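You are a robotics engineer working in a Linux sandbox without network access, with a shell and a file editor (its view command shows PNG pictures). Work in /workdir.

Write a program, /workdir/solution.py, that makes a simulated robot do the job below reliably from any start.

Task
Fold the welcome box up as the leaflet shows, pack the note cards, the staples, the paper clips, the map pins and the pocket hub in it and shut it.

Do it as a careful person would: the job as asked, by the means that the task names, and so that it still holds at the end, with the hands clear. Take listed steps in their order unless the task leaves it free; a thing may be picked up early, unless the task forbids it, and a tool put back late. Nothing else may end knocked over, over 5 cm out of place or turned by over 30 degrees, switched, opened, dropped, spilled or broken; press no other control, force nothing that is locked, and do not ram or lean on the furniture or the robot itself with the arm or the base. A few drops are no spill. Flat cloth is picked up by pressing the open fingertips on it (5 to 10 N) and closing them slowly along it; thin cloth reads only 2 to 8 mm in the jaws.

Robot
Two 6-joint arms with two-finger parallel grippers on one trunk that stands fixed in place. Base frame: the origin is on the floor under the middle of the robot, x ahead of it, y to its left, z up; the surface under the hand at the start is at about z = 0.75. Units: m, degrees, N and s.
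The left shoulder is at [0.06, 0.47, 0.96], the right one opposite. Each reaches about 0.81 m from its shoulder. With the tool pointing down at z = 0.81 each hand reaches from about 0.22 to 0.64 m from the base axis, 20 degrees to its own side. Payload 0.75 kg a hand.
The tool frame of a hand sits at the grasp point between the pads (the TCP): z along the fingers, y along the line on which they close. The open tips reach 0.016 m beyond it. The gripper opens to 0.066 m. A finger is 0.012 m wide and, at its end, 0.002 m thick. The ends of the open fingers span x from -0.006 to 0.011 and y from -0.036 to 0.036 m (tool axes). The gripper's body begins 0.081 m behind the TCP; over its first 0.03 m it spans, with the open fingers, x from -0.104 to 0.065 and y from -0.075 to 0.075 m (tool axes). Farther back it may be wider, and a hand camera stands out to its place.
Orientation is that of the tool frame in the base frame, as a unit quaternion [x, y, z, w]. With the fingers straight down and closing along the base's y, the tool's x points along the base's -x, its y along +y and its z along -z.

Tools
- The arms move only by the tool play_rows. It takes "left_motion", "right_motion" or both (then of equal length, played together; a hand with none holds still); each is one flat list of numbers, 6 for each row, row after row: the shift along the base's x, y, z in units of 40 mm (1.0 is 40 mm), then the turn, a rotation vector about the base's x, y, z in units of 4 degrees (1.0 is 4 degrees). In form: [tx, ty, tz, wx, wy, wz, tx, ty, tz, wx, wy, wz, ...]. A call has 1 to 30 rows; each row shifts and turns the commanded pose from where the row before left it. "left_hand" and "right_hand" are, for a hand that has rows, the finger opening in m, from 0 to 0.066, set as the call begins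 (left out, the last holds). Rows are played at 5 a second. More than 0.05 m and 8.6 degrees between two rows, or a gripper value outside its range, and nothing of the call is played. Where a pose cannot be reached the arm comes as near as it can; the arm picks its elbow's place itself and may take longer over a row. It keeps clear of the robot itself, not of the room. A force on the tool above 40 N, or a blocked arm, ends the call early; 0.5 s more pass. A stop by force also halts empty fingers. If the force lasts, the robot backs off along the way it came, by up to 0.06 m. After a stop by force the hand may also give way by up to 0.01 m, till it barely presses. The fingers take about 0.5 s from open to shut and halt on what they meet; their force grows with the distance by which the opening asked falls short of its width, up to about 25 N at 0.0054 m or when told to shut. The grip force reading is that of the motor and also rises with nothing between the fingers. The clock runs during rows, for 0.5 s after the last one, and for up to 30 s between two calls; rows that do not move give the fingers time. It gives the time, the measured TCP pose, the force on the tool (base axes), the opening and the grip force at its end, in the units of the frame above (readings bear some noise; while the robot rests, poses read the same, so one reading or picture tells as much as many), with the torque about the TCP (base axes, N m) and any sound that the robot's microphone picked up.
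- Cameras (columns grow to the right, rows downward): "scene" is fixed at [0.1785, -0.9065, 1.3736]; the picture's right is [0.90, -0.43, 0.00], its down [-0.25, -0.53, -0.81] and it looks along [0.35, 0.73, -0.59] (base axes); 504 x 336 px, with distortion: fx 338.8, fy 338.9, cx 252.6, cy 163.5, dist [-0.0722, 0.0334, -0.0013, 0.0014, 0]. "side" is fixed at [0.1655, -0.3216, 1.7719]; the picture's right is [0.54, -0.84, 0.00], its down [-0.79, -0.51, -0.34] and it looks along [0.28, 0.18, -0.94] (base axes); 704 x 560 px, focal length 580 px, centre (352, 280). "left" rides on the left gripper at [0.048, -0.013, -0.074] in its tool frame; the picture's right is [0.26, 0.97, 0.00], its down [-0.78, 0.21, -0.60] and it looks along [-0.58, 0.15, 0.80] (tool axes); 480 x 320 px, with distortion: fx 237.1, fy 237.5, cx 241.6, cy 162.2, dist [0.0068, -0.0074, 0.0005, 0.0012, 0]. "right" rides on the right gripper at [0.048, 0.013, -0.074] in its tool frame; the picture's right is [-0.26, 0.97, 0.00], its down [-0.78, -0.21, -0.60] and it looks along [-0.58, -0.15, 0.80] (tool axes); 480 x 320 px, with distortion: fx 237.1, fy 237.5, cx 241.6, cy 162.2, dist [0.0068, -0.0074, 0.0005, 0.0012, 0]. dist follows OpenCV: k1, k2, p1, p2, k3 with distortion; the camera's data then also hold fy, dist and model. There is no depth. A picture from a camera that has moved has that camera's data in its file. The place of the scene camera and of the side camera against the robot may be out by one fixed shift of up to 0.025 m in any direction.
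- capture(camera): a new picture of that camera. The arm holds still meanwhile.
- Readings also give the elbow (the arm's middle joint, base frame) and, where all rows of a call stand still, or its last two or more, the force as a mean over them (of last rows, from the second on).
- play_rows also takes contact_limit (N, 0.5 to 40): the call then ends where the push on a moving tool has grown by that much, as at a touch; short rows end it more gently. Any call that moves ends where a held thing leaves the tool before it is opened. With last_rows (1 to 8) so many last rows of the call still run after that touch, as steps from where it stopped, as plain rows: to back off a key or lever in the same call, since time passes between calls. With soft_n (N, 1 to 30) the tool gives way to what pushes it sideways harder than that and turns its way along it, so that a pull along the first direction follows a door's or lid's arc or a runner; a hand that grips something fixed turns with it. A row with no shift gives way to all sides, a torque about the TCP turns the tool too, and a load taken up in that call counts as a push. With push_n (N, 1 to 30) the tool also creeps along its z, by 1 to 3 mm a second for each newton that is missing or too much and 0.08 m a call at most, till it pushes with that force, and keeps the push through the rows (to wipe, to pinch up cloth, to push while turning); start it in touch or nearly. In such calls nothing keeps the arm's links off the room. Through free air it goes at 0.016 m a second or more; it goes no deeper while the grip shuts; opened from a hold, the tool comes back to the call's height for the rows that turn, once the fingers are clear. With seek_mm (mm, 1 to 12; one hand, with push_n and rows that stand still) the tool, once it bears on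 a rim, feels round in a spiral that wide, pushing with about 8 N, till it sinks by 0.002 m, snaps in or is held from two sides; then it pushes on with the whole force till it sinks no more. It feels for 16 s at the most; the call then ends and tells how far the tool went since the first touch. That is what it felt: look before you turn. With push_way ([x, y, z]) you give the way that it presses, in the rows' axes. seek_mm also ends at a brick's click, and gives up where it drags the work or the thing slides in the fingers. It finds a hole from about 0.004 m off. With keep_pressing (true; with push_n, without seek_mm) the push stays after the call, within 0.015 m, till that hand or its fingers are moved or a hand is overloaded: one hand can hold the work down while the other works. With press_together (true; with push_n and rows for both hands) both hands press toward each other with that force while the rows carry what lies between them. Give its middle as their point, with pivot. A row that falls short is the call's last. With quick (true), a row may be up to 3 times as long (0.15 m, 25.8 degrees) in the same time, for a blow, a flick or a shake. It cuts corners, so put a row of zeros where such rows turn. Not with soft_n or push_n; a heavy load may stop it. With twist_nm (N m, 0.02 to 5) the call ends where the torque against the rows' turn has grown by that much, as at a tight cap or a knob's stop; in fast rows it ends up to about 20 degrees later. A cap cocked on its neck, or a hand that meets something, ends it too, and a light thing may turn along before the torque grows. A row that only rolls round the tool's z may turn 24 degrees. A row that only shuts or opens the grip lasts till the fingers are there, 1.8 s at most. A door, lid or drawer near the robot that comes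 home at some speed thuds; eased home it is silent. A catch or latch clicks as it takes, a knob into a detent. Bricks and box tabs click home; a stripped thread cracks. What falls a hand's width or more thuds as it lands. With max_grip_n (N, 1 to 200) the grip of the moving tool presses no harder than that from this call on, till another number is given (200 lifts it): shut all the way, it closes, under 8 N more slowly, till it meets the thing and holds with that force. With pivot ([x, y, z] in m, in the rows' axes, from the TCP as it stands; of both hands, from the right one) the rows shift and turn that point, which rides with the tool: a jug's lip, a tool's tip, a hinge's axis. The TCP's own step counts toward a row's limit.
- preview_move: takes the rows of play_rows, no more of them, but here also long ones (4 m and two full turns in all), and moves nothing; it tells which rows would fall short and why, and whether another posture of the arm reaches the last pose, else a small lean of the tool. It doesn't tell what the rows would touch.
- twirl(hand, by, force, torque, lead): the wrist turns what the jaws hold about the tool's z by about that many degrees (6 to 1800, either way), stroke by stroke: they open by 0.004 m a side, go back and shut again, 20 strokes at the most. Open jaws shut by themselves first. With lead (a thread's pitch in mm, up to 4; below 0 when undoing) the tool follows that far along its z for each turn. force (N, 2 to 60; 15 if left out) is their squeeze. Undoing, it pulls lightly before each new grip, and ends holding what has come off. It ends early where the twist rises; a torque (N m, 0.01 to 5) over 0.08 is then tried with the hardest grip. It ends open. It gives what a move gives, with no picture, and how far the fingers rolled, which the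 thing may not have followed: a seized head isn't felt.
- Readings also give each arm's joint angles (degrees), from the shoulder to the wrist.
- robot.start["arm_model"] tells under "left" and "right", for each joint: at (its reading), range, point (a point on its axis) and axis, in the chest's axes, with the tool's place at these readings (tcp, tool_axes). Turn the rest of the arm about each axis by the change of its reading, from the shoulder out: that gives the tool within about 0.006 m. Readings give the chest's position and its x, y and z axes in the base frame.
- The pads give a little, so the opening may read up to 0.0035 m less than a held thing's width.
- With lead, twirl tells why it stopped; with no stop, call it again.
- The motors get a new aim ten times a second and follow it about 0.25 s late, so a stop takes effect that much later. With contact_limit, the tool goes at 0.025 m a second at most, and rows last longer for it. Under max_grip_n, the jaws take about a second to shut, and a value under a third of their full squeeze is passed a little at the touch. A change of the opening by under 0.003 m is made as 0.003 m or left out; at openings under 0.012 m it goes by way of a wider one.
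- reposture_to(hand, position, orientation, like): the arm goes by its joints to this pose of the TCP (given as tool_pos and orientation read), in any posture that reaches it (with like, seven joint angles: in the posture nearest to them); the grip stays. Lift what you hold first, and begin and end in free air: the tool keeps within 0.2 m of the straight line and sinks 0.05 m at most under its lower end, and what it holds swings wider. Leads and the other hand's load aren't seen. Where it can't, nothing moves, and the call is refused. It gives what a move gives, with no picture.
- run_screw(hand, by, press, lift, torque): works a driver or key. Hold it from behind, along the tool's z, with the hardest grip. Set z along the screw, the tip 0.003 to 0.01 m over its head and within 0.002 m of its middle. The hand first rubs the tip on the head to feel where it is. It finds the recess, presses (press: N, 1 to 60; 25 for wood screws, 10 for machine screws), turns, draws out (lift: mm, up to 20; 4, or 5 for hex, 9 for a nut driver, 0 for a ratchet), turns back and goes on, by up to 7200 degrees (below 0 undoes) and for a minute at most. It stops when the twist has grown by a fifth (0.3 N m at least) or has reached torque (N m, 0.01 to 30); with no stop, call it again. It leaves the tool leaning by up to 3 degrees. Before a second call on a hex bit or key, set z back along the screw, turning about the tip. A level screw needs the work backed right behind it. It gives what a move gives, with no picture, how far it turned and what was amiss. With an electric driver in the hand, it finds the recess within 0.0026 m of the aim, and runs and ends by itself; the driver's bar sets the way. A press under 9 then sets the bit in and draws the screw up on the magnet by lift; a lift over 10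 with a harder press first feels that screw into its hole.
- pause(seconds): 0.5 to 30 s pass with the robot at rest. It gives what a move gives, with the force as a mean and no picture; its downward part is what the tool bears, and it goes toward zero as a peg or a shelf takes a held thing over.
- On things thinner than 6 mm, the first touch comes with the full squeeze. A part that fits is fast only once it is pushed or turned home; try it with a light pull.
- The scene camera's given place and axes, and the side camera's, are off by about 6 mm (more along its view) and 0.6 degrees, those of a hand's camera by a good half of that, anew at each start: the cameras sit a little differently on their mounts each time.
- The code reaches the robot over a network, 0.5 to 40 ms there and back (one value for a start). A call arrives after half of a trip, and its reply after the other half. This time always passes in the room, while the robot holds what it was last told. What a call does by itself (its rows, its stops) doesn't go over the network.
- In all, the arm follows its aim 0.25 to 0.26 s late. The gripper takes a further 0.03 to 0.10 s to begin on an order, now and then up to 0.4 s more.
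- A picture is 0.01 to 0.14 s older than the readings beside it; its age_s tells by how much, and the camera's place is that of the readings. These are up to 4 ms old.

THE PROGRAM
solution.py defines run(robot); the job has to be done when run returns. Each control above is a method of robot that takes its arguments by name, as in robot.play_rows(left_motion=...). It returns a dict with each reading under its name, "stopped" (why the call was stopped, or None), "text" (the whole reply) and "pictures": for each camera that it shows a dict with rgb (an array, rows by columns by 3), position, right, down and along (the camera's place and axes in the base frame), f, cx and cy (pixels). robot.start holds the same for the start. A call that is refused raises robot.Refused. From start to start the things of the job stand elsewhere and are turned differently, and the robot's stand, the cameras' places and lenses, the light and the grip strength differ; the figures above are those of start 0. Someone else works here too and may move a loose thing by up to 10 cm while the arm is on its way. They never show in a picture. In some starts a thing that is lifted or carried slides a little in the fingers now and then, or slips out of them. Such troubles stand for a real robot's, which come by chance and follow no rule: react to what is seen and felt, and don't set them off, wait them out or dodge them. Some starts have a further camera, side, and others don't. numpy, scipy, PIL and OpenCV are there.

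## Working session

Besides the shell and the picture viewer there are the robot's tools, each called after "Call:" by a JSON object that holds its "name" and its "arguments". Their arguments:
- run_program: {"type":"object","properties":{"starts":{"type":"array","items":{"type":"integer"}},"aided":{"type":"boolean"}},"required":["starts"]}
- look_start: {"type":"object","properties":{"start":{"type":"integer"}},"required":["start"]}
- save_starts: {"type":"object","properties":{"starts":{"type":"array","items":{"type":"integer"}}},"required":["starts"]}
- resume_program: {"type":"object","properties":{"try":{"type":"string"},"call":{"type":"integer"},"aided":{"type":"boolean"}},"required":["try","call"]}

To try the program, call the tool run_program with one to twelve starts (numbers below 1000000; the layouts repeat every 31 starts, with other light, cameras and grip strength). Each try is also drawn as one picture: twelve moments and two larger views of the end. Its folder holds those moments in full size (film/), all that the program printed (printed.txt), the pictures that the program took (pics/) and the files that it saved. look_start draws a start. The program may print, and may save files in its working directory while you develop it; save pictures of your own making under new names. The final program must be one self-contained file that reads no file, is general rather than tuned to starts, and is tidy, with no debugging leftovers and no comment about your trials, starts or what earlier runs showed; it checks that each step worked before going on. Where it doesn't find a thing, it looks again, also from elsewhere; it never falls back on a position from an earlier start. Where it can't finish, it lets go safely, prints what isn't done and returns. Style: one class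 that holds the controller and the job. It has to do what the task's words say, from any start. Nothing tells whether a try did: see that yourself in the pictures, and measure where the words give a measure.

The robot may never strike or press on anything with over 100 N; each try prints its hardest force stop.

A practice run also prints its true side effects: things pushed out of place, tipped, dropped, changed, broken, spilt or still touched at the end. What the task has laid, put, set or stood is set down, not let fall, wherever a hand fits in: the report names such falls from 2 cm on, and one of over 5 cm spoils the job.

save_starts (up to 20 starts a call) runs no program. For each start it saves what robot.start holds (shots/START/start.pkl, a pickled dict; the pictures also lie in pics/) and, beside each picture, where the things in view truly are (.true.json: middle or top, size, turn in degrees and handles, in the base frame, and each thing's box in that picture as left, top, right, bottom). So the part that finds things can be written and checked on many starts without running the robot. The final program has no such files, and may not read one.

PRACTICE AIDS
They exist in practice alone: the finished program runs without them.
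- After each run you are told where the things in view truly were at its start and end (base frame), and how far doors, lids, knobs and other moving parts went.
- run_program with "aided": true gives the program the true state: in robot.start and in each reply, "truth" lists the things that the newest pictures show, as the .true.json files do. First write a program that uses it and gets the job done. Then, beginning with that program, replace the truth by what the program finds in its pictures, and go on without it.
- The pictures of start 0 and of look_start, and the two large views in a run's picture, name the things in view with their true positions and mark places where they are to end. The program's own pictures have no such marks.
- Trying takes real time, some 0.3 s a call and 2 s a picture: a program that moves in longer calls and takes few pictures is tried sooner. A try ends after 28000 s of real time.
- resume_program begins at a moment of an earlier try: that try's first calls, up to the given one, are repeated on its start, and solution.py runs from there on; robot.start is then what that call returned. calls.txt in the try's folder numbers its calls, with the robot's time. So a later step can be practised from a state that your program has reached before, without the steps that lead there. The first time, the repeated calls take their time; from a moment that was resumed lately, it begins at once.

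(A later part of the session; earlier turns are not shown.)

```bash
cd /workdir && cat fin && ./fin v/clean.py && wc v/clean.py && sed -n 60,345p v/clean.py
```

```text
#!/usr/bin/env python3
import glob,re,sys,py_compile
t=''.join(open(f).read() for f in sorted(glob.glob('/workdir/p/[0-9]*.py')))
t=''.join(l for l in t.splitlines(True) if not re.match(r'\s*self\.(p\(|note\(|mark\(|light\b|score\b)',l))
t=t.replace('''class Trouble(Exception):
    """A step can't be done or didn't work."""
''','')
t=t.replace('''            except Trouble as trouble:
                self.back_off()''','''            except Trouble:
                self.back_off()''')
t=re.sub(r'\bTrouble\b','RuntimeError',t)
t=re.sub(r'\n{4,}','\n\n\n',t).rstrip()+'\n\n\ndef run(robot):\n    BoxPacker(robot).work()\n'
sys.path.insert(0,'/workdir'); from wrap import rewrap; t=rewrap(t)
out=sys.argv[1] if sys.argv[1:] else '/workdir/solution.py'
open(out,'w').write(t); py_compile.compile(out,doraise=True)
L=t.splitlines(); print(len(L),'lines; >120:',sum(len(l)>120 for l in L),'>140:',sum(len(l)>140 for l in L))
1891 lines; >120: 0 >140: 0
  1891  12687 105888 v/clean.py
           (0.003, 0.019, 45, 0.042, 3, 9), (0.003, 0.021, 32, 0.046, 7, 9), (0.003, 0.024, 17, 0.046, 6, 9),
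           (0.003, 0.021, 10, 0.042, 2, 8), (0.003, 0.016, 3, 0.035, 2, 7), (0.002, 0.009, -4, 0.029, 2, 10),
           (0.002, 0.006, -7, 0.029, 1, 15), (0.002, 0.006, -7, 0.029, 1, 1), (0.002, 0.006, -7, 0.009, 0, 0)]
RELOCKING = [(0.01, 0.07, -7, 0.029, 0, 0), (0.007, 0.008, -7, 0.029, 0, 0), *LOCKING[-2:]]
# Bringing the lid over: the angles of the back wall and the lid, the fingertips' way along the lid, the tool's tilt.
SWEEP = [(60, 4, 0.095, 65), (80, 6, 0.06, 60), (90, 10, 0.045, 55), (90, 25, 0.042, 54), (90, 40, 0.042, 53),
         (90, 50, 0.046, 52), (90, 58, 0.05, 52)]


# ---------------------------------------------------------------------- poses

def rot_x(a):
    c, s = np.cos(a), np.sin(a)
    return np.array([[1, 0, 0], [0, c, -s], [0, s, c]])


def rot_y(a):
    c, s = np.cos(a), np.sin(a)
    return np.array([[c, 0, s], [0, 1, 0], [-s, 0, c]])


def rot_z(a):
    c, s = np.cos(a), np.sin(a)
    return np.array([[c, -s, 0], [s, c, 0], [0, 0, 1]])


def rot_vector(R):
    return cv2.Rodrigues(np.array(R, float))[0].ravel()


def rot_matrix(v):
    return cv2.Rodrigues(np.array(v, float))[0]


def pose(p=(0, 0, 0), R=np.eye(3)):
    T = np.eye(4)
    T[:3, :3], T[:3, 3] = R, p
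    return T


def inverse(T):
    return pose(-T[:3, :3].T @ T[:3, 3], T[:3, :3].T)


def apply(T, points):
    return np.asarray(points, float) @ T[:3, :3].T + T[:3, 3]


def unit(v):
    return np.asarray(v, float) / norm(v)


def wrap(a):
    return (a + np.pi) % (2 * np.pi) - np.pi


def heading(T):
    return np.arctan2(T[1, 0], T[0, 0])


def axes(z, y):
    """The orientation with this z axis and its y axis nearest to the given one."""
    z = unit(z)
    y = unit(np.asarray(y, float) - z * np.dot(y, z))
    return np.c_[np.cross(y, z), y, z]


def blend(A, B, s):
    turn = rot_matrix(rot_vector(B[:3, :3] @ A[:3, :3].T) * s)
    return pose(A[:3, 3] + (B[:3, 3] - A[:3, 3]) * s, turn @ A[:3, :3])


def outside(points, low, high):
    """How far points lie outside a box with these corners; below zero inside it."""
    over = np.maximum(np.asarray(low) - points, points - np.asarray(high))
    return norm(np.maximum(over, 0), axis=-1) + np.minimum(over.max(-1), 0)


# ---------------------------------------------------------------------- the model of an arm

def in_rows(start, path, speed, spin):
    """The poses, five a second, that follow a path at these speeds (m/s, degrees/s)."""
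    rows = []
    for goal in path:
        seconds = max(norm(goal[:3, 3] - start[:3, 3]) / speed,
                      deg(norm(rot_vector(goal[:3, :3] @ start[:3, :3].T))) / spin)
        n = max(1, int(np.ceil(5 * seconds)))
        rows += [blend(start, goal, (i + 1) / n) for i in range(n)]
        start = goal
    return rows


def as_rows(poses):
    """The steps from pose to pose as play_rows takes them."""
    return [float(v) for A, B in zip(poses, poses[1:])
            for v in (*(B[:3, 3] - A[:3, 3]) / 0.04, *deg(rot_vector(B[:3, :3] @ A[:3, :3].T)) / 4)]


def tip_at(frame, point, R, tool_point=(0, 0, TIP)):
    """The tool pose that puts a point of the tool on a point of the frame, turned by R in that frame."""
    return frame @ pose(np.asarray(point, float) - R @ np.asarray(tool_point, float), R)


def leaning(hand, point, tilt, roll=0, swing=0):
    """The fingertips on a point, the tool tilted back toward its shoulder or, by swing, past it."""
    out = point - SHOULDER[hand]
    return tip_at(pose(), point,
                  rot_z(np.arctan2(out[1], out[0]) + rad(swing)) @ rot_y(-rad(tilt)) @ DOWN @ rot_z(rad(roll)))


def nearer_hand(T):
    return "left" if T[1, 3] > 0 else "right"


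def link_frames(hand, q):
    frames = [pose(SHOULDER[hand], rot_z(q[0]))]
    for p, R in (((0, 0, 0), rot_y(q[1])), ((0.05955, 0, 0.3), rot_y(q[2])), ((0, 0, 0.2), rot_z(q[3])),
                 ((0, 0, 0.1), rot_y(q[4])), ((0, 0, 0.1998), rot_z(q[5]))):
        frames.append(frames[-1] @ pose(p, R))
    return frames


def forward(hand, q):
    return link_frames(hand, q)[-1]


def joints_for(hand, T, near=None):
    """The joint angles of a tool pose, or None where it is too far."""
    wrist = T[:3, 3] - 0.1998 * T[:3, 2] - SHOULDER[hand]
    upper, fore, crook = np.hypot(0.05955, 0.3), 0.3, np.arctan2(0.05955, 0.3)
    c = (wrist @ wrist - upper ** 2 - fore ** 2) / (2 * upper * fore)
    if abs(c) > 0.985:
        return None
    bend = np.arccos(c)
    q1 = np.arctan2(wrist[1], wrist[0])
    q2 = np.arctan2(norm(wrist[:2]), wrist[2]) - np.arctan2(fore * np.sin(bend), upper + fore * c) - crook
    M = (rot_z(q1) @ rot_y(q2 + bend + crook)).T @ T[:3, :3]
    q = np.array([q1, q2, bend + crook, np.arctan2(M[1, 2], M[0, 2]), np.arccos(np.clip(M[2, 2], -1, 1)),
                  np.arctan2(M[2, 1], -M[2, 0])])
    if near is None:
        return q
    both = (q, q + [0, 0, 0, np.pi, -2 * q[4], np.pi])
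    return min((near + wrap(x - near) for x in both), key=lambda x: np.abs(x - near).sum())


def joint_room(q):
    return -99 if q is None else deg(min((q - JOINT_LOW).min(), (JOINT_HIGH - q).min()))


def ease(q):
    """Scores a posture: zero where it is well clear of the joints' limits and of a straight wrist or elbow."""
    if q is None:
        return -np.inf
    elbow, roll, wrist = deg(q[2:5])
    return (min(0, joint_room(q) - 15) + 0.3 * min(0, elbow - 55) + min(0, 95 - abs(roll))
            + 0.5 * min(0, wrist - 20) + 3 * min(0, wrist - 13) - 0.5 * abs(q[5]))


def tightness(room):
    """Scores a clearance: zero where it is ample."""
    return 2000 * min(0, room - 0.005) if room > -0.004 else -np.inf


def joint_path(hand, poses, q=None):
    """Joint angles along poses, with more rows where the wrist swings; None where the arm can't follow."""
    path = []
    for T in poses:
        goals = [T]
        while goals:
            new = joints_for(hand, goals[-1], q)
            if joint_room(new) < 4 or new[4] < rad(7) or len(goals) > 4:
                return None
            if q is not None and np.abs(new - q).max() > rad(10):
                goals.append(blend(forward(hand, q), goals[-1], 0.5))
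            else:
                q = new
                path.append(q)
                goals.pop()
    return path


def joint_torques(frames, link, point, force):
    """What a force at a point of a link asks of each joint."""
    return np.array([np.cross(point - T[:3, 3], force) @ T[:3, k] if j <= link else 0.0
                     for j, (T, k) in enumerate(zip(frames, JOINT_AXIS))])


def weight_torques(frames):
    return sum(joint_torques(frames, link, apply(frames[link], centre), (0, 0, -9.81 * mass))
               for link, mass, centre in MASSES)


@lru_cache(None)
def hand_points(opening):
    """Points on the fingers, and points on the rest of the hand, in the tool frame."""
    fingers = [(0.0025 + sx * (0.0055 + 0.33 * min(d, 0.068)), sy * (opening / 2 + y), TIP - d)
               for d in (0, 0.012, 0.024, 0.036, 0.05, 0.07, 0.09) for sx in (-1, 0, 1) for sy in (-1, 1)
               for y in (0.1 * d, min(0.0017 + 0.45 * d, 0.017 + 0.14 * d))]
    body = [(x, y, z) for x in (-0.024, 0.028) for y in np.linspace(-0.072, 0.072, 7) for z in (-0.075, -0.11)]
    body += [(x, y, z) for y in (-0.025, 0.025) for x, z in (
        (0.065, -0.078), (0.06, -0.105), (-0.07, -0.1), (-0.095, -0.09), (-0.115, -0.085), (-0.125, -0.12),
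        (-0.095, -0.15), (-0.06, -0.17), (0.035, -0.14), (0.035, -0.17), (0.03, -0.21), (-0.03, -0.21))]
    return np.array(fingers), np.array(body)


def arm_points(hand, q, opening):
    """Points on the fingers, and points on the rest of the hand and the forearm, in the room."""
    frames = link_frames(hand, q)
    fingers, body = (apply(frames[5], points) for points in hand_points(round(opening, 3)))
    forearm = [(x, y, z) for z in (0, 0.06, 0.12, 0.18, 0.24, 0.29)
               for x, y in ((0.03, 0), (-0.02, 0.04), (-0.02, -0.04))]
    return fingers, np.vstack([body, apply(frames[2], forearm)])


# ---------------------------------------------------------------------- the model of the box

def both_sides(half):
    return half + [(-x, y) for x, y in half[::-1]]


def blank_panels():
    """Each panel's parent, a point of its crease, its way out from there, and its outline."""
    panels = {
        "floor": (None, (0, 0), (1, 0), both_sides([(0.1015, -0.0816), (0.1015, 0.0816)])),
        "front wall": ("floor", (0, -0.0816), (0, -1), both_sides([(0.1023, -0.1295), (0.1023, -0.0816)])),
        "wall top": ("front wall", (0, -0.1295), (0, -1), both_sides([(0.099, -0.1364), (0.099, -0.1295)])),
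        "inner wall": ("wall top", (0, -0.1364), (0, -1), both_sides(
            [(0.039, -0.1835), (0.041, -0.1868), (0.072, -0.1868), (0.074, -0.1835), (0.0954, -0.1835),
             (0.099, -0.1364)])),
        "back wall": ("floor", (0, 0.0816), (0, 1), both_sides([(0.101, 0.0816), (0.101, 0.1291)])),
        "lid": ("back wall", (0, 0.1291), (0, 1), both_sides([(0.0968, 0.1291), (0.0968, 0.2823)])),
        "lid flap": ("lid", (0, 0.2823), (0, 1), both_sides([(0.0922, 0.2823), (0.08, 0.321)])),
    }
    paired = {
        "side": ("floor", (0.1015, 0), (1, 0),
                 [(0.1015, -0.0782), (0.149, -0.0782), (0.149, 0.0782), (0.1015, 0.0782)]),
        "front ear": ("side", (0.126, -0.0782), (0, -1),
                      [(0.1045, -0.1395), (0.1374, -0.1395), (0.1475, -0.1187), (0.1475, -0.0782),
                       (0.1045, -0.0782)]),
        "back ear": ("side", (0.126, 0.0782), (0, 1),
                     [(0.1045, 0.0782), (0.1475, 0.0782), (0.1475, 0.113), (0.137, 0.132), (0.1045, 0.132)]),
        "lid wing": ("lid", (0.0968, 0.219), (1, 0),
                     [(0.0968, 0.135), (0.1087, 0.139), (0.121, 0.1494), (0.131, 0.1643), (0.137, 0.1785),
                      (0.137, 0.259), (0.0968, 0.2745)]),
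    }
    for side, s in (("right ", 1), ("left ", -1)):
        for name, (parent, at, out, outline) in paired.items():
            panels[side + name] = (side + parent if parent == "side" else parent, (s * at[0], at[1]),
                                   (s * out[0], out[1]), [(s * x, y) for x, y in outline[::s]])
    return {name: Rec(parent=parent, outline=np.array(outline),
                      extent=((*np.min(outline, 0), 0), (*np.max(outline, 0), BOARD)),
                      crease=pose([*at, BOARD / 2], rot_z(np.arctan2(out[1], out[0]))))
            for name, (parent, at, out, outline) in panels.items()}


def panel_frames(place, angles):
    """For each panel, what takes its points from the flat blank to the room."""
    frames = {}
    for name, panel in PANELS.items():
        frames[name] = place if panel.parent is None else (
            frames[panel.parent] @ panel.crease @ pose(R=rot_y(-rad(angles[name]))) @ inverse(panel.crease))
    return frames


def jaw_gap(length, pin, angle, tilt):
    """The opening that holds a panel at an angle, one fingertip resting this far inside its crease."""
    a, t = rad(angle), rad(tilt)
    if angle - tilt > 84:  # the other one's tip is on the panel's face
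        return (BOARD / 2 * (1 + np.cos(a)) + pin * np.sin(a)) / np.sin(a - t)
    return (pin * np.cos(t) + length * np.cos(a - t) + BOARD / 2 * (np.sin(a - t) - np.sin(t))
            - 0.1 * (length * np.sin(a - t) - pin * np.sin(t)))


def blank_edges():
    """Short pieces of the blank's outline, creases and slots; fold names the panel that a crease turns."""
    pieces, names = [], list(PANELS)
    lines = [("floor", (x, -0.0765), (x + 0.034, -0.0765), True) for x in (-0.073, 0.039)]
    lines += [(name, a, b, False) for name, panel in PANELS.items()
              for a, b in zip(panel.outline, np.roll(panel.outline, -1, 0))]
    for name, a, b, slot in lines:
        run = np.subtract(b, a)
        n, out = round(norm(run) / 0.014), unit((run[1], -run[0]))
        for middle in (a + run * (i + 0.5) / n for i in range(n)):
            beside = [other for other, panel in PANELS.items()
                      if name in (panel.parent, other) or other == PANELS[name].parent
                      if cv2.pointPolygonTest(np.float32(panel.outline), tuple(middle + 0.001 * out), False) > 0]
```

```bash
cd /workdir && cat p/5front.py && sed -n '135,$p' p/1see.py && ./fin && grep -n "self\.p(\|self\.note\|self\.mark\|self\.light\|self\.score\|Trouble\|open(\|pickle\|truth" solution.py; python3 -m pyflakes solution.py 2>&1 | head
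```

```text
    # ------------------------------------------------------------------ the front wall

    @staticmethod
    def straddle(way, x, z, tilt, opening):
        """The outer fingertip at this place against a crease, the tool tilted away from the box."""
        R = rot_y(rad(tilt)) @ axes((0, 0, -1), (way.side, 0, 0)) @ rot_y(rad(way.lean * np.interp(tilt, (0, 50), (1, way.stays))))
        return tip_at(way.frame, (x, 0, z), R, (0, way.side * opening / 2, TIP))

    def straddle_way(self, name, steps, leans, moves, holds=FLOOR_HOLDS):
        """To work across a crease in these steps while the other hand holds the floor down."""
        ways = [Rec(hand=hand, side=side, lean=lean, stays=stays, frame=frame, cost=0.08 * abs(lean) * (1 + 2 * stays))
                for frame in (self.crease(name, 0.025), self.crease(name, -0.025))
                for hand, side, lean, stays in product(SHOULDER, (1, -1), leans, (0, 0.5)) if lean or not stays]
        return self.best(ways, self.straddle, steps, steps[0][3], self.holds_at(holds), moves)

    def raise_front(self):
        """Bends the inner wall up; one finger goes under it and lifts it, with the front wall, on an arc."""
        if self.angle["front wall"] < 8:
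            self.fold("wall top", 14, 31)
        walls, top = rad(np.linspace(0, 80, 9)), self.angle["wall top"]
        height, lever = np.interp(top, (14, 30), (0.005, 0.01)), np.interp(top, (20, 50), (0.03, 0.016))
        steps = [(0.114, 0.04, 42, 0.05), (0.109, height, 42, 0.05), (0.05 + lever, 0.005, 44, 0.05)]
        for wall in walls:
            x, _, z = rot_y(-wall) @ ((0.048, 0, 0) + rot_y(-rad(top + 14)) @ (lever, 0, -BOARD / 2))
            steps.append((x, z, 50, 0.05))
        way = self.arrange(lambda: self.straddle_way("front wall", steps, (0, 35, -35), {"front wall": 80, "wall top": 55}, MIDDLE_HOLDS))
        hand = way.hand
        self.hold_down(way.hold, 19)
        self.travel(hand, way.poses[0], 0.86, opening=0.05, max_grip_n=200)
        self.move(hand, *way.poses[1:3], speed=0.05)
        for wall, T in zip(walls, way.poses[3:]):
            self.move(hand, T, speed=0.04, force=way.frame[:3, :3] @ rot_y(-wall - 0.26) @ (0, 0, 4))
            self.catch_up(hand)
            self.note(hand, f"raise {deg(wall):.0f}")
        self.wait(6)
        self.move(hand, self.straddle(way, 0.1, 0.055, 50, 0.05), force=(0, 0, 0))
        self.angle["front wall"] = 44.0
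        self.let_go(way.hold.hand)
        self.look(hand, "front wall", "wall top")
        if self.angle["front wall"] < 30:
            raise Trouble("the front wall didn't stay up")

    def lock_front(self):
        """One finger rolls the inner wall over and down; the other holds the front wall upright against it."""
        steps, leans = LOCKING if self.angle["front wall"] < 75 else RELOCKING, (0, 20, -20, 35, -35, 45, -45)
        way = self.arrange(lambda: self.straddle_way("front wall", [step[:4] for step in steps], leans, {"front wall": 90, "wall top": 90}))
        self.p("lock", way.hand, way.side, way.lean, way.stays, round(way.score))
        hand = way.hand
        self.hold_down(way.hold, 19)
        self.travel(hand, way.poses[0], 0.88, opening=steps[0][3], max_grip_n=200)
        for T, (*_, opening, inward, down) in zip(way.poses[1:], steps[1:]):
            self.move(hand, T, speed=0.03, spin=14, force=way.frame[:3, :3] @ (-inward, 0, -down), opening=opening * (opening > 0.01))
            self.catch_up(hand)
            self.note(hand, f"lock {_}")
        for _ in range(6):  # rocking the jaws works the tabs over the floor and into their slots
            self.await_jaws(hand)
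            closed = self.opening(hand) < 0.0105
            if self.clicks >= 2:
                break
            for tilt, grip in ((6, 12 if closed else 200), (-7, 200)):
                self.stay(hand, 2, max_grip_n=grip, force=(0, 0, 0 if closed else 1))
                self.move(hand, self.straddle(way, 0.002, 0.006, tilt, self.opening(hand)), spin=14)
        self.stay(hand, 5, max_grip_n=9, force=(0, 0, 0))
        self.stay(hand, opening=0.024 if closed else WIDE, max_grip_n=200)
        self.let_go(hand, 0.06)
        self.let_go(way.hold.hand)
        self.check_front(way.hold.hand, LOCKED if closed else SPRUNG)

    def check_front(self, hand, expected):
        """Till both tabs have clicked, the front wall may spring open."""
        self.angle.update(expected)
        self.look(hand, states=(expected, SPRUNG) if self.clicks < 2 else (expected,))
        if self.angle["front wall"] < 75:
            raise Trouble("the front wall sprang open again")

    def press_on(self, point, newtons):
        """Presses straight down on a point of the box."""
        def plan():
            ways = [Rec(hand=hand, down=tip_at(self.place, point, rot_y(rad(tilt)) @ axes((0, 0, -1), (side, 0, 0)), (0.0025, 0, TIP)), cost=0.2 * abs(tilt))
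                    for hand, side, tilt in product(SHOULDER, (1, -1), (0, -15, 15))]
            return self.best(ways, self.over, [[0.04], [0]], 0.02)

        way = self.arrange(plan)
        self.hold_down(way, newtons)
        self.wait(3)
        self.note(way.hand, "pressed")
        self.let_go(way.hand, 0.04)

    def seat_front(self):
        """Locks the front wall, and presses on its top till both tabs have clicked home."""
        if self.angle["front wall"] < 75 and self.clicks < 2 or not self.clicks:
            self.lock_front()
        for x in (0, 0.056, -0.056):
            self.press_on((x, -0.0756, 0.051), 24)
            self.p("clicks", self.clicks)
            if not self.clicks:
                raise Trouble("the tabs don't go into their slots")
            self.check_front(nearer_hand(self.place), SEATED)
            if self.clicks >= 2:
                break
    strength = np.choose(seen.kind[:, None], (110 * narrow, -70 * slope, 70 * abs(slope), 550 * wide))
    a, b, c = strength[:, 9:-11], strength[:, 10:-10], strength[:, 11:-9]
    rating = np.where((b > a) & (b >= c), np.minimum(b, 2) * np.exp(-(steps[10:-10] / reach) ** 2), 0)
    k, n = rating.argmax(1), np.arange(len(rating))
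    shift = steps[10 + k] + np.nan_to_num(0.25 * (a - c) / np.minimum(a - 2 * b + c, -1e-6))[n, k].clip(-0.5, 0.5)
    seen.normal, seen.pixel, seen.open = normal, middle + shift[:, None] * normal, np.isfinite(b[:, b.shape[1] // 2])
    apart = middle[:, None] - middle
    alone = seen.open / np.exp(-(apart ** 2).sum(2) / 30 - (apart * normal).sum(2) ** 2 / 9).sum(1)
    seen.worth = alone * WEIGHT[seen.kind]
    seen.weight = seen.worth * np.where(rating[n, k] > 0, np.clip(1.3 * b[n, k] - 0.3, 0, 1), 0)
    found = np.nan_to_num(b[n, k] * np.exp(-(shift / reach) ** 2)) * (rating[n, k] > 0)
    seen.clarity = (alone * seen.free) @ (np.minimum(found, 1) - 0.4 + (seen.kind == LINE) * np.clip(found / 2 - 1, 0, 1))
    return seen


def finger_corners(views):
    """The pixels of the open fingertips' inner corners: the fingers are what is dark in all of a hand's pictures."""
    light, view = np.max([view.rgb.mean(2) / np.percentile(view.rgb, 85) for view in views], 0), views[0]
    corners = []
    for corner in CORNERS:
        near, beyond = project(view, [corner, corner * (1.2, 0.96, 1)], view.seat)
        pixels = grid(near - 30, near + 30, 0.25)[..., :2]
        pixels = pixels[sample(light, pixels) < 0.62]
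        corners.append(pixels[np.argsort(pixels @ (beyond - near))[-12:]].mean(0) if len(pixels) else near)
    return np.array(corners)


def doubts_of(camera_shift, camera_turn, box_shift, box_turn, angles=0):
    """How far each value of a fit may be off, from metres and degrees."""
    return 1e-6 + np.r_[[camera_shift] * 3, [rad(camera_turn)] * 3, box_shift, box_shift, rad(box_turn), np.broadcast_to(angles, len(PANELS))]


def fit_box(view, place, angles, doubts):
    """Fits the camera (6 values), the box's place (3) and its angles to a picture's edges, each within its doubt."""
    def state(x):
        x = x * doubts
        return (view.pose @ pose(x[:3], rot_matrix(x[3:6])), place @ pose((*x[6:8], 0), rot_z(x[8])),
                {name: a + d for (name, a), d in zip(angles.items(), x[9:])})

    def misses(x):
        camera, *box = state(x)
        return ((project(view, on_panels(*box, seen.panel, seen.point), camera) - seen.pixel) * seen.normal).sum(1)

    x, ones = np.zeros(len(doubts)), np.eye(len(doubts))
    for reach in (7, 5, 4, 3, 2.5, 2.5):
        seen = find_edges(view, *state(x), reach)
        miss = misses(x)
        slopes, step = np.array([(misses(x + 0.01 * d) - miss) * 100 for d in ones]).T, 0 * x
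        for width in (0.6, 0.35, 0.25, 0.25):
            weight = 2 * seen.weight ** 2 / (1 + ((miss + slopes @ step) / (width * reach)) ** 2) ** 2
            known = slopes.T * weight @ slopes
            step = -np.linalg.solve(known + ones, slopes.T @ (weight * miss) + x)
        x = x + step
    camera, place, angles = state(x)
    hits = seen.weight * (abs(miss + slopes @ step) < 1)
    return Rec(camera=camera, place=place, angles=angles, known=known / np.outer(doubts, doubts),
               doubts=doubts * np.sqrt(np.diag(np.linalg.inv(known + ones))), hits=hits.sum(),
               share=hits.sum() / (seen.worth.sum() + 1e-6))


def looks_like(view, colour):
    """The logarithm of a picture's colours, and how well each pixel has this hue, or is dark and has none."""
    logs = np.log(view.rgb / np.percentile(view.rgb, 90, axis=(0, 1)) + 0.08) + view.hidden[..., None]
    hue = cv2.blur(np.nan_to_num(logs - logs.mean(2, keepdims=True)), (3, 3))
    if colour is None:
        logs[cv2.dilate(cv2.blur(norm(hue, axis=2), (3, 3)), np.ones((7, 7))) > 0.27] = np.nan
        return np.float32(logs), np.float32(logs.mean(2) < -0.35)
    return np.float32(logs), np.float32(np.clip(25 * (hue @ colour - 0.8 * norm(hue, axis=2)) - 0.6, 0, 1))


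def find_good(view, good, near, reach):
    """Looks for a block's edges and colour within reach of a level pose; gives a score up to 1 and the block's pose."""
    logs, match = looks_like(view, good.colour)

    def best_shift(frame, reach, cell):
        def flat(image, z):
            onto = view.K @ (inverse(view.pose) @ frame)[:3] @ [[0, cell, -n * cell], [cell, 0, -n * cell], [0, 0, z], [0, 0, 1]]
            return cv2.warpPerspective(image, onto, (2 * n + 1,) * 2, flags=cv2.INTER_LINEAR | cv2.WARP_INVERSE_MAP, borderValue=[np.nan] * 3)

        def edges(image, axis):
            order, piece = 1 - 2 * axis, round(0.008 / cell) * 2 + 1
            slope = norm(cv2.blur(np.nan_to_num(np.gradient(image, axis=axis)), (piece, 1)[::order]), axis=2)
            return cv2.blur(slope / (slope + 0.1), (2 * halves[1 - axis] - piece, 1)[::order])

        n, halves, score = int((reach + good.size[0] / 2) / cell), [round(size / 2 / cell) for size in good.size[:2]], 0
        top, foot, eye = flat(logs, good.size[2]), flat(logs, 0), apply(inverse(frame), view.pose[:3, 3])
        for axis, half in enumerate(halves):
            upper, lower = edges(top, axis), edges(foot, axis)
            for side in (1, -1):
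                shows = np.expand_dims(np.clip((side * (eye[axis] - np.arange(-n, n + 1) * cell) - half * cell) / 0.04, 0, 0.5), 1 - axis)
                score = score + np.roll(upper + shows * (lower - upper), -side * half, axis) / 4
        if good.colour is None:  # it hardly shows on the tray but for a light line of print
            line = cv2.blur(np.nan_to_num(top.mean(2)), (round(0.004 / cell) + 1, round(0.006 / cell) * 2 + 1))
            line = np.maximum(0, line - np.max([np.roll(line, round(aside / cell), 1) for aside in (-0.011, -0.006, 0.006, 0.011)], 0))
            score = 0.9 * score + 0.4 * np.min([np.roll(line / (line + 0.1), round(along / cell), 0) for along in (-0.01, 0, 0.01)], 0)
        fill = cv2.blur(np.nan_to_num(flat(match, good.size[2])), (2 * halves[1] - 3, 2 * halves[0] - 3))
        score *= np.minimum(1, fill / 0.62)
        score -= 0.03 * np.add.outer(*[(np.arange(-n, n + 1) * cell / reach) ** 2] * 2)
        return Rec(score=score.max(), pose=frame @ pose((*(np.array(np.unravel_index(score.argmax(), score.shape)) - n) * cell, 0)))

    for turns, cell in ((range(-90, 90, 4), 0.002), (range(-4, 5), 0.001)):
        found = max((best_shift(near @ pose(R=rot_z(turn)), reach, cell) for turn in rad(turns)), key=lambda found: found.score)
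        near, reach = found.pose, 0.008
    return found


LINE, RIM, STEP, GROOVE = range(4)
WEIGHT = np.array([1, 1, 0.45, 0.6])
PANELS = blank_panels()
EDGES = blank_edges()
DOWN = axes((0, 0, -1), (0, 1, 0))
SIGHT = pose((0.048, 0, -0.074), rot_y(rad(-18)))  # the middle of what a hand's camera sees past the fingers
CORNERS = np.array([(0.0078, y, TIP) for y in (-0.0333, 0.0333)])
1891 lines; >120: 0 >140: 0
python3.13: No module named pyflakes
```

Call:
{"name": "run_program", "arguments": {"starts": [215,216,217,218,219,220,222,223,224,226,227,228]}}

```text
start 215: the program ran to its end; ended at 2000 s after 970 calls; force stops 0; side effects: none; picture: runs/124_start215/film.png
truly, at the start (base frame, m): welcome box middle [0.407, -0.18, 0.751], turned 160.0 degrees; note cards middle [0.367, 0.118, 0.763], turned 119.0 degrees; welcome box inside top [0.406, -0.181, 0.753], turned 160.0 degrees; staples middle [0.456, 0.13, 0.762], turned -156.0 degrees; paper clips middle [0.426, 0.189, 0.764], turned -151.0 degrees; map pins middle [0.545, 0.169, 0.764], turned -158.0 degrees; pocket hub middle [0.514, 0.229, 0.762], turned -152.0 degrees; welcome box right side middle [0.289, -0.136, 0.751], turned to 0.0 degrees (shut 90.0, open 0.0); welcome box right front ear middle [0.326, -0.036, 0.751], turned to -0.0 degrees (shut 90.0, open 0.0); welcome box front wall middle [0.443, -0.08, 0.751], turned to -0.0 degrees (shut 90.0, open 0.0); welcome box right back ear middle [0.253, -0.235, 0.751], turned to 0.0 degrees (shut 90.0, open 0.0); welcome box wall top middle [0.452, -0.054, 0.751], turned to -0.0 degrees (shut 90.0, open 0.0); welcome box inner wall middle [0.462, -0.029, 0.751], turned to -0.0 degrees (shut 90.0, open 0.0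); welcome box back wall middle [0.37, -0.279, 0.751], turned to -0.0 degrees (shut 90.0, open 0.0); goods tray middle [0.455, 0.161, 0.754], turned 116.0 degrees; welcome box left side middle [0.525, -0.223, 0.751], turned to 0.0 degrees (shut 90.0, open 0.0)
truly, at the end (base frame, m): welcome box middle [0.434, -0.059, 0.751], turned -170.0 degrees; note cards middle [0.435, -0.076, 0.762], turned 101.0 degrees; welcome box inside top [0.434, -0.061, 0.753], turned -170.0 degrees; staples middle [0.374, -0.046, 0.761], turned 100.0 degrees; paper clips middle [0.482, -0.024, 0.763], turned -80.0 degrees; map pins middle [0.388, -0.115, 0.763], turned 101.0 degrees; pocket hub middle [0.494, -0.087, 0.761], turned 99.0 degrees; welcome box right back ear middle [0.375, -0.149, 0.775], turned to 90.1 degrees (shut 90.0, open 0.0); goods tray middle [0.449, 0.172, 0.754], turned 111.0 degrees; welcome box back wall middle [0.449, -0.14, 0.776], turned to 87.4 degrees (shut 90.0, open 0.0); box leaflet middle [0.689, -0.4, 0.883], turned -88.0 degrees; welcome box right lid wing middle [0.342, -0.08, 0.781], turned to 98.9 degrees (shut 90.0, open 0.0); welcome box right side middle [0.335, -0.077, 0.776], turned to 91.6 degrees (shut 90.0, open 0.0); welcome box left back ear middle [0.52, -0.122, 0.775], turned to 90.5 degrees (shut 90.0, open 0.0); welcome box lid middle [0.435, -0.066, 0.8], turned to 92.5 degrees (shut 90.0, open 0.0)
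truly, parts that move: welcome box right side turns from 90 (shut) to 0 (open) degrees: 0 at the start, 0 to 158.3 on the way, 91.6 at the end; welcome box right front ear turns from 90 (shut) to 0 (open) degrees: -0 at the start, -71.6 to 147.4 on the way, 89.6 at the end; welcome box front wall turns from 90 (shut) to 0 (open) degrees: -0 at the start, -4.3 to 90.6 on the way, 89.4 at the end; welcome box right back ear turns from 90 (shut) to 0 (open) degrees: 0 at the start, -71.6 to 153.2 on the way, 90.1 at the end; welcome box wall top turns from 90 (shut) to 0 (open) degrees: -0 at the start, -0 to 98.7 on the way, 93.1 at the end; welcome box inner wall turns from 90 (shut) to 0 (open) degrees: -0 at the start, -1 to 109.5 on the way, 86 at the end; welcome box back wall turns from 90 (shut) to 0 (open) degrees: -0 at the start, -1.4 to 90.6 on the way, 87.4 at the end; welcome box left side turns from 90 (shut) to 0 (open) degrees: 0 at the start, 0 to 150.6 on the way, 91.5 at the end

start 216: the program ran to its end; ended at 2084 s after 981 calls; force stops 0; side effects: none; picture: runs/124_start216/film.png
truly, at the start (base frame, m): welcome box middle [0.332, -0.072, 0.751], turned 180.0 degrees; note cards middle [0.534, 0.36, 0.763], turned -50.0 degrees; welcome box inside top [0.332, -0.074, 0.753], turned 180.0 degrees; staples middle [0.448, 0.331, 0.762], turned 35.0 degrees; paper clips middle [0.49, 0.279, 0.764], turned 40.0 degrees; map pins middle [0.368, 0.275, 0.764], turned 33.0 degrees; pocket hub middle [0.411, 0.222, 0.762], turned 39.0 degrees; welcome box front wall middle [0.332, 0.034, 0.751], turned to -0.0 degrees (shut 90.0, open 0.0); welcome box wall top middle [0.332, 0.061, 0.751], turned to -0.0 degrees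 (shut 90.0, open 0.0); welcome box inner wall middle [0.332, 0.088, 0.751], turned to -0.0 degrees (shut 90.0, open 0.0); welcome box left side middle [0.458, -0.072, 0.751], turned to 0.0 degrees (shut 90.0, open 0.0); welcome box left front ear middle [0.458, 0.035, 0.751], turned to -0.0 degrees (shut 90.0, open 0.0); welcome box right side middle [0.206, -0.072, 0.751], turned to 0.0 degrees (shut 90.0, open 0.0); welcome box right front ear middle [0.206, 0.035, 0.751], turned to -0.0 degrees (shut 90.0, open 0.0); welcome box back wall middle [0.332, -0.178, 0.751], turned to -0.0 degrees (shut 90.0, open 0.0); welcome box left back ear middle [0.457, -0.177, 0.751], turned to 0.0 degrees (shut 90.0, open 0.0)
truly, at the end (base frame, m): welcome box middle [0.393, -0.007, 0.751], turned -177.0 degrees; note cards middle [0.392, -0.02, 0.762], turned -87.0 degrees; welcome box inside top [0.393, -0.008, 0.753], turned -177.0 degrees; staples middle [0.338, 0.014, 0.761], turned -87.0 degrees; paper clips middle [0.447, 0.019, 0.763], turned 93.0 degrees; map pins middle [0.341, -0.05, 0.763], turned 93.0 degrees; pocket hub middle [0.45, -0.04, 0.761], turned 91.0 degrees; goods tray middle [0.456, 0.301, 0.754], turned -53.0 degrees; welcome box right back ear middle [0.323, -0.089, 0.775], turned to 90.8 degrees (shut 90.0, open 0.0); welcome box back wall middle [0.397, -0.089, 0.776], turned to 87.4 degrees (shut 90.0, open 0.0); welcome box wall top middle [0.388, 0.072, 0.799], turned to 93.5 degrees (shut 90.0, open 0.0); welcome box front wall middle [0.388, 0.075, 0.776], turned to 89.4 degrees (shut 90.0, open 0.0); welcome box right front ear middle [0.317, 0.067, 0.775], turned to 89.6 degrees (shut 90.0, open 0.0); welcome box inner wall middle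 [0.388, 0.068, 0.776], turned to 85.6 degrees (shut 90.0, open 0.0); welcome box lid flap middle [0.389, 0.064, 0.781], turned to 87.6 degrees (shut 90.0, open 0.0); welcome box left front ear middle [0.46, 0.076, 0.775], turned to 89.6 degrees (shut 90.0, open 0.0)
truly, parts that move: welcome box front wall turns from 90 (shut) to 0 (open) degrees: -0 at the start, -2.4 to 90.7 on the way, 89.4 at the end; welcome box wall top turns from 90 (shut) to 0 (open) degrees: -0 at the start, -0.1 to 98.7 on the way, 93.5 at the end; welcome box inner wall turns from 90 (shut) to 0 (open) degrees: -0 at the start, -0.5 to 109.2 on the way, 85.6 at the end; welcome box left side turns from 90 (shut) to 0 (open) degrees: 0 at the start, 0 to 157.6 on the way, 91.1 at the end; welcome box left front ear turns from 90 (shut) to 0 (open) degrees: -0 at the start, -69.8 to 147.4 on the way, 89.6 at the end; welcome box right side turns from 90 (shut) to 0 (open) degrees: 0 at the start, 0 to 150.5 on the way, 91.6 at the end; welcome box right front ear turns from 90 (shut) to 0 (open) degrees: -0 at the start, -44 to 146.5 on the way, 89.6 at the end; welcome box back wall turns from 90 (shut) to 0 (open) degrees: -0 at the start, -0.8 to 90.6 on the way, 87.4 at the end

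start 217: the program ran to its end; ended at 2073 s after 1024 calls; force stops 0; side effects: none; picture: runs/124_start217/film.png
truly, at the start (base frame, m): welcome box middle [0.347, -0.19, 0.751], turned 152.0 degrees; note cards middle [0.362, 0.132, 0.763], turned 91.0 degrees; welcome box inside top [0.346, -0.191, 0.753], turned 152.0 degrees; staples middle [0.447, 0.101, 0.762], turned 176.0 degrees; paper clips middle [0.447, 0.167, 0.764], turned -179.0 degrees; map pins middle [0.544, 0.094, 0.764], turned 174.0 degrees; pocket hub middle [0.544, 0.162, 0.762], turned -180.0 degrees; welcome box front wall middle [0.396, -0.096, 0.751], turned to -0.0 degrees (shut 90.0, open 0.0); welcome box right side middle [0.236, -0.131, 0.751], turned to 0.0 degrees (shut 90.0, open 0.0); welcome box wall top middle [0.409, -0.072, 0.751], turned to -0.0 degrees (shut 90.0, open 0.0); welcome box right front ear middle [0.286, -0.036, 0.751], turned to -0.0 degrees (shut 90.0, open 0.0); welcome box inner wall middle [0.422, -0.048, 0.751], turned to -0.0 degrees (shut 90.0, open 0.0); welcome box back wall middle [0.297, -0.283, 0.751], turned to -0.0 degrees (shut 90.0, open 0.0); welcome box right back ear middle [0.187, -0.224, 0.751], turned to 0.0 degrees (shut 90.0, open 0.0); welcome box left side middle [0.458, -0.249, 0.751], turned to 0.0 degrees (shut 90.0, open 0.0); welcome box left front ear middle [0.508, -0.154, 0.751], turned to -0.0 degrees (shut 90.0, open 0.0)
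truly, at the end (base frame, m): welcome box middle [0.376, -0.069, 0.751], turned -175.0 degrees; note cards middle [0.373, -0.082, 0.762], turned 93.0 degrees; welcome box inside top [0.376, -0.071, 0.753], turned -175.0 degrees; staples middle [0.316, -0.046, 0.761], turned 94.0 degrees; paper clips middle [0.429, -0.038, 0.763], turned 100.0 degrees; map pins middle [0.323, -0.11, 0.763], turned 95.0 degrees; pocket hub middle [0.435, -0.101, 0.761], turned 94.0 degrees; welcome box right back ear middle [0.309, -0.153, 0.775], turned to 90.3 degrees (shut 90.0, open 0.0); welcome box back wall middle [0.383, -0.151, 0.776], turned to 87.4 degrees (shut 90.0, open 0.0); welcome box left back ear middle [0.457, -0.141, 0.775], turned to 90.0 degrees (shut 90.0, open 0.0); goods tray middle [0.46, 0.129, 0.754], turned 88.0 degrees; welcome box lid middle [0.377, -0.076, 0.801], turned to 91.7 degrees (shut 90.0, open 0.0); welcome box right lid wing middle [0.282, -0.081, 0.782], turned to 97.2 degrees (shut 90.0, open 0.0); welcome box right side middle [0.276, -0.077, 0.776], turned to 91.6 degrees (shut 90.0, open 0.0); box leaflet middle [0.717, -0.398, 0.883], turned -94.0 degrees; welcome box left lid wing middle [0.471, -0.065, 0.782], turned to 95.9 degrees (shut 90.0, open 0.0)
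truly, parts that move: welcome box front wall turns from 90 (shut) to 0 (open) degrees: -0 at the start, -5.5 to 90.6 on the way, 89.4 at the end; welcome box right side turns from 90 (shut) to 0 (open) degrees: 0 at the start, 0 to 156.2 on the way, 91.6 at the end; welcome box wall top turns from 90 (shut) to 0 (open) degrees: -0 at the start, -0.1 to 98.5 on the way, 93.5 at the end; welcome box right front ear turns from 90 (shut) to 0 (open) degrees: -0 at the start, -65.7 to 147.7 on the way, 89.6 at the end; welcome box inner wall turns from 90 (shut) to 0 (open) degrees: -0 at the start, -1.1 to 109.9 on the way, 85.6 at the end; welcome box back wall turns from 90 (shut) to 0 (open) degrees: -0 at the start, -1.1 to 90.6 on the way, 87.4 at the end; welcome box right back ear turns from 90 (shut) to 0 (open) degrees: 0 at the start, -65.6 to 153.9 on the way, 90.3 at the end; welcome box left side turns from 90 (shut) to 0 (open) degrees: 0 at the start, 0 to 152.3 on the way, 90.2 at the end

start 218: the program ran to its end; ended at 2185 s after 1058 calls; force stops 1, the hardest at 42 N; side effects: none; picture: runs/124_start218/film.png
truly, at the start (base frame, m): welcome box middle [0.381, -0.199, 0.751], turned 158.0 degrees; note cards middle [0.443, 0.074, 0.763], turned 122.0 degrees; welcome box inside top [0.38, -0.201, 0.753], turned 158.0 degrees; staples middle [0.532, 0.092, 0.762], turned -153.0 degrees; paper clips middle [0.498, 0.148, 0.764], turned -148.0 degrees; map pins middle [0.618, 0.136, 0.764], turned -155.0 degrees; pocket hub middle [0.583, 0.194, 0.762], turned -149.0 degrees; welcome box right front ear middle [0.305, -0.053, 0.751], turned to -0.0 degrees (shut 90.0, open 0.0); welcome box right side middle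 [0.264, -0.152, 0.751], turned to 0.0 degrees (shut 90.0, open 0.0); welcome box front wall middle [0.421, -0.101, 0.751], turned to -0.0 degrees (shut 90.0, open 0.0); welcome box wall top middle [0.431, -0.076, 0.751], turned to -0.0 degrees (shut 90.0, open 0.0); welcome box right back ear middle [0.225, -0.25, 0.751], turned to 0.0 degrees (shut 90.0, open 0.0); welcome box inner wall middle [0.441, -0.051, 0.751], turned to -0.0 degrees (shut 90.0, open 0.0); welcome box back wall middle [0.342, -0.297, 0.751], turned to -0.0 degrees (shut 90.0, open 0.0); welcome box left front ear middle [0.538, -0.146, 0.751], turned to -0.0 degrees (shut 90.0, open 0.0); welcome box left side middle [0.498, -0.246, 0.751], turned to 0.0 degrees (shut 90.0, open 0.0)
truly, at the end (base frame, m): welcome box middle [0.326, -0.11, 0.751], turned -176.0 degrees; note cards middle [0.324, -0.118, 0.762], turned 92.0 degrees; welcome box inside top [0.327, -0.112, 0.753], turned -176.0 degrees; staples middle [0.27, -0.083, 0.761], turned 93.0 degrees; paper clips middle [0.377, -0.078, 0.763], turned 93.0 degrees; map pins middle [0.272, -0.158, 0.763], turned 94.0 degrees; pocket hub middle [0.382, -0.145, 0.761], turned 93.0 degrees; welcome box back wall middle [0.332, -0.193, 0.776], turned to 87.3 degrees (shut 90.0, open 0.0); welcome box right back ear middle [0.258, -0.193, 0.775], turned to 90.5 degrees (shut 90.0, open 0.0); welcome box left back ear middle [0.405, -0.183, 0.775], turned to 90.1 degrees (shut 90.0, open 0.0); welcome box lid middle [0.327, -0.117, 0.802], turned to 90.8 degrees (shut 90.0, open 0.0); welcome box right lid wing middle [0.232, -0.12, 0.784], turned to 95.2 degrees (shut 90.0, open 0.0); welcome box left lid wing middle [0.421, -0.108,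 0.784], turned to 97.1 degrees (shut 90.0, open 0.0); welcome box right side middle [0.226, -0.117, 0.776], turned to 91.6 degrees (shut 90.0, open 0.0); welcome box left side middle [0.427, -0.104, 0.776], turned to 91.6 degrees (shut 90.0, open 0.0); box leaflet middle [0.733, -0.388, 0.883], turned -95.0 degrees
truly, parts that move: welcome box right front ear turns from 90 (shut) to 0 (open) degrees: -0 at the start, -76 to 146.6 on the way, 89.6 at the end; welcome box right side turns from 90 (shut) to 0 (open) degrees: 0 at the start, 0 to 161.3 on the way, 91.6 at the end; welcome box front wall turns from 90 (shut) to 0 (open) degrees: -0 at the start, -6 to 90.9 on the way, 89.4 at the end; welcome box wall top turns from 90 (shut) to 0 (open) degrees: -0 at the start, -0.2 to 99.1 on the way, 93.1 at the end; welcome box right back ear turns from 90 (shut) to 0 (open) degrees: 0 at the start, -76.2 to 155.2 on the way, 90.5 at the end; welcome box inner wall turns from 90 (shut) to 0 (open) degrees: -0 at the start, -1.2 to 109.7 on the way, 86 at the end; welcome box back wall turns from 90 (shut) to 0 (open) degrees: -0 at the start, -1.6 to 90.6 on the way, 87.3 at the end; welcome box left front ear turns from 90 (shut) to 0 (open) degrees: -0 at the start, -65.6 to 148.2 on the way, 89.6 at the end

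start 219: the program ran to its end; ended at 2120 s after 994 calls; force stops 0; side effects: none; picture: runs/124_start219/film.png
truly, at the start (base frame, m): welcome box middle [0.461, -0.252, 0.751], turned 168.0 degrees; note cards middle [0.412, 0.079, 0.763], turned 119.0 degrees; welcome box inside top [0.461, -0.254, 0.753], turned 168.0 degrees; staples middle [0.502, 0.091, 0.762], turned -156.0 degrees; paper clips middle [0.472, 0.15, 0.764], turned -151.0 degrees; map pins middle [0.591, 0.129, 0.764], turned -158.0 degrees; pocket hub middle [0.56, 0.19, 0.762], turned -152.0 degrees; welcome box right front ear middle [0.361, -0.121, 0.751], turned to -0.0 degrees (shut 90.0, open 0.0); welcome box right side middle [0.338, -0.226, 0.751], turned to 0.0 degrees (shut 90.0, open 0.0); welcome box front wall middle [0.484, -0.149, 0.751], turned to -0.0 degrees (shut 90.0, open 0.0); welcome box wall top middle [0.49, -0.122, 0.751], turned to -0.0 degrees (shut 90.0, open 0.0); welcome box inner wall middle [0.495, -0.096, 0.751], turned to -0.0 degrees (shut 90.0, open 0.0); welcome box right back ear middle [0.316, -0.328, 0.751], turned to 0.0 degrees (shut 90.0, open 0.0); goods tray middle [0.501, 0.122, 0.754], turned 116.0 degrees; welcome box back wall middle [0.438, -0.356, 0.751], turned to -0.0 degrees (shut 90.0, open 0.0); welcome box left front ear middle [0.607, -0.174, 0.751], turned to -0.0 degrees (shut 90.0, open 0.0)
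truly, at the end (base frame, m): welcome box middle [0.35, -0.119, 0.751], turned -176.0 degrees; welcome box inside top [0.35, -0.12, 0.753], turned -176.0 degrees; staples middle [0.292, -0.098, 0.761], turned 93.0 degrees; paper clips middle [0.401, -0.09, 0.763], turned -80.0 degrees; map pins middle [0.301, -0.168, 0.763], turned 94.0 degrees; pocket hub middle [0.406, -0.154, 0.761], turned 94.0 degrees; welcome box back wall middle [0.357, -0.201, 0.776], turned to 87.4 degrees (shut 90.0, open 0.0); welcome box right back ear middle [0.283, -0.202, 0.775], turned to 90.7 degrees (shut 90.0, open 0.0); welcome box left back ear middle [0.43, -0.19, 0.775], turned to 90.8 degrees (shut 90.0, open 0.0); welcome box lid middle [0.351, -0.126, 0.8], turned to 92.0 degrees (shut 90.0, open 0.0); welcome box right lid wing middle [0.256, -0.13, 0.782], turned to 96.4 degrees (shut 90.0, open 0.0); welcome box right side middle [0.25, -0.126, 0.776], turned to 91.6 degrees (shut 90.0, open 0.0); welcome box left lid wing middle [0.445, -0.115, 0.782], turned to 95.3 degrees (shut 90.0, open 0.0); welcome box left side middle [0.451, -0.111, 0.776], turned to 91.6 degrees (shut 90.0, open 0.0); goods tray middle [0.501, 0.122, 0.754], turned 116.0 degrees; welcome box wall top middle [0.344, -0.04, 0.799], turned to 92.7 degrees (shut 90.0, open 0.0)
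truly, parts that move: welcome box right front ear turns from 90 (shut) to 0 (open) degrees: -0 at the start, -66.2 to 153 on the way, 89.6 at the end; welcome box right side turns from 90 (shut) to 0 (open) degrees: 0 at the start, 0 to 156.4 on the way, 91.6 at the end; welcome box front wall turns from 90 (shut) to 0 (open) degrees: -0 at the start, -2.5 to 90.8 on the way, 89.4 at the end; welcome box wall top turns from 90 (shut) to 0 (open) degrees: -0 at the start, -0.1 to 98.9 on the way, 92.7 at the end; welcome box inner wall turns from 90 (shut) to 0 (open) degrees: -0 at the start, -0.6 to 110 on the way, 86.4 at the end; welcome box right back ear turns from 90 (shut) to 0 (open) degrees: 0 at the start, -66.1 to 154.9 on the way, 90.7 at the end; welcome box back wall turns from 90 (shut) to 0 (open) degrees: -0 at the start, -0.9 to 90.6 on the way, 87.4 at the end; welcome box left front ear turns from 90 (shut) to 0 (open) degrees: -0 at the start, -66.8 to 146.2 on the way, 89.6 at the end

start 220: the program ran to its end; ended at 2065 s after 1023 calls; force stops 0; side effects: none; picture: runs/124_start220/film.png
truly, at the start (base frame, m): welcome box middle [0.397, -0.19, 0.751], turned 154.0 degrees; note cards middle [0.479, 0.195, 0.763], turned 59.0 degrees; welcome box inside top [0.396, -0.191, 0.753], turned 154.0 degrees; staples middle [0.534, 0.124, 0.762], turned 144.0 degrees; paper clips middle [0.57, 0.18, 0.764], turned 149.0 degrees; map pins middle [0.613, 0.067, 0.764], turned 142.0 degrees; pocket hub middle [0.649, 0.125, 0.762], turned 148.0 degrees; welcome box right side middle [0.284, -0.135, 0.751], turned to 0.0 degrees (shut 90.0, open 0.0); welcome box right front ear middle [0.331, -0.038, 0.751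], turned to -0.0 degrees (shut 90.0, open 0.0); welcome box front wall middle [0.443, -0.095, 0.751], turned to -0.0 degrees (shut 90.0, open 0.0); welcome box right back ear middle [0.238, -0.229, 0.751], turned to 0.0 degrees (shut 90.0, open 0.0); welcome box wall top middle [0.455, -0.07, 0.751], turned to -0.0 degrees (shut 90.0, open 0.0); welcome box back wall middle [0.35, -0.285, 0.751], turned to -0.0 degrees (shut 90.0, open 0.0); welcome box inner wall middle [0.467, -0.046, 0.751], turned to 0.0 degrees (shut 90.0, open 0.0); welcome box left side middle [0.509, -0.245, 0.751], turned to 0.0 degrees (shut 90.0, open 0.0); goods tray middle [0.56, 0.141, 0.754], turned 56.0 degrees
truly, at the end (base frame, m): welcome box middle [0.404, -0.036, 0.751], turned -168.0 degrees; note cards middle [0.402, -0.044, 0.762], turned 101.0 degrees; welcome box inside top [0.405, -0.038, 0.753], turned -168.0 degrees; staples middle [0.343, -0.033, 0.761], turned 96.0 degrees; paper clips middle [0.455, -0.001, 0.763], turned 104.0 degrees; map pins middle [0.36, -0.089, 0.763], turned 102.0 degrees; pocket hub middle [0.464, -0.06, 0.761], turned 100.0 degrees; welcome box right back ear middle [0.348, -0.127, 0.775], turned to 90.2 degrees (shut 90.0, open 0.0); welcome box back wall middle [0.421, -0.117, 0.776], turned to 87.3 degrees (shut 90.0, open 0.0); box leaflet middle [0.696, -0.335, 0.883], turned -107.0 degrees; welcome box right lid wing middle [0.312, -0.059, 0.784], turned to 95.4 degrees (shut 90.0, open 0.0); welcome box left back ear middle [0.493, -0.097, 0.775], turned to 90.2 degrees (shut 90.0, open 0.0); welcome box right side middle [0.306, -0.056, 0.776], turned to 91.3 degrees (shut 90.0, open 0.0); welcome box lid middle [0.406, -0.043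, 0.802], turned to 90.6 degrees (shut 90.0, open 0.0); welcome box wall top middle [0.388, 0.041, 0.799], turned to 94.2 degrees (shut 90.0, open 0.0); goods tray middle [0.56, 0.141, 0.754], turned 56.0 degrees
truly, parts that move: welcome box right side turns from 90 (shut) to 0 (open) degrees: 0 at the start, 0 to 152.6 on the way, 91.3 at the end; welcome box right front ear turns from 90 (shut) to 0 (open) degrees: -0 at the start, -51.9 to 146.1 on the way, 89.6 at the end; welcome box front wall turns from 90 (shut) to 0 (open) degrees: -0 at the start, -3.1 to 90.7 on the way, 89.4 at the end; welcome box right back ear turns from 90 (shut) to 0 (open) degrees: 0 at the start, -51.8 to 154.9 on the way, 90.2 at the end; welcome box wall top turns from 90 (shut) to 0 (open) degrees: -0 at the start, -0.1 to 98.2 on the way, 94.2 at the end; welcome box back wall turns from 90 (shut) to 0 (open) degrees: -0 at the start, -0.5 to 90.6 on the way, 87.3 at the end; welcome box inner wall turns from 90 (shut) to 0 (open) degrees: 0 at the start, 0 to 110.3 on the way, 85 at the end; welcome box left side turns from 90 (shut) to 0 (open) degrees: 0 at the start, 0 to 154.1 on the way, 91.5 at the end

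start 222: the program ran to its end; ended at 1960 s after 964 calls; force stops 0; side effects: none; picture: runs/124_start222/film.png
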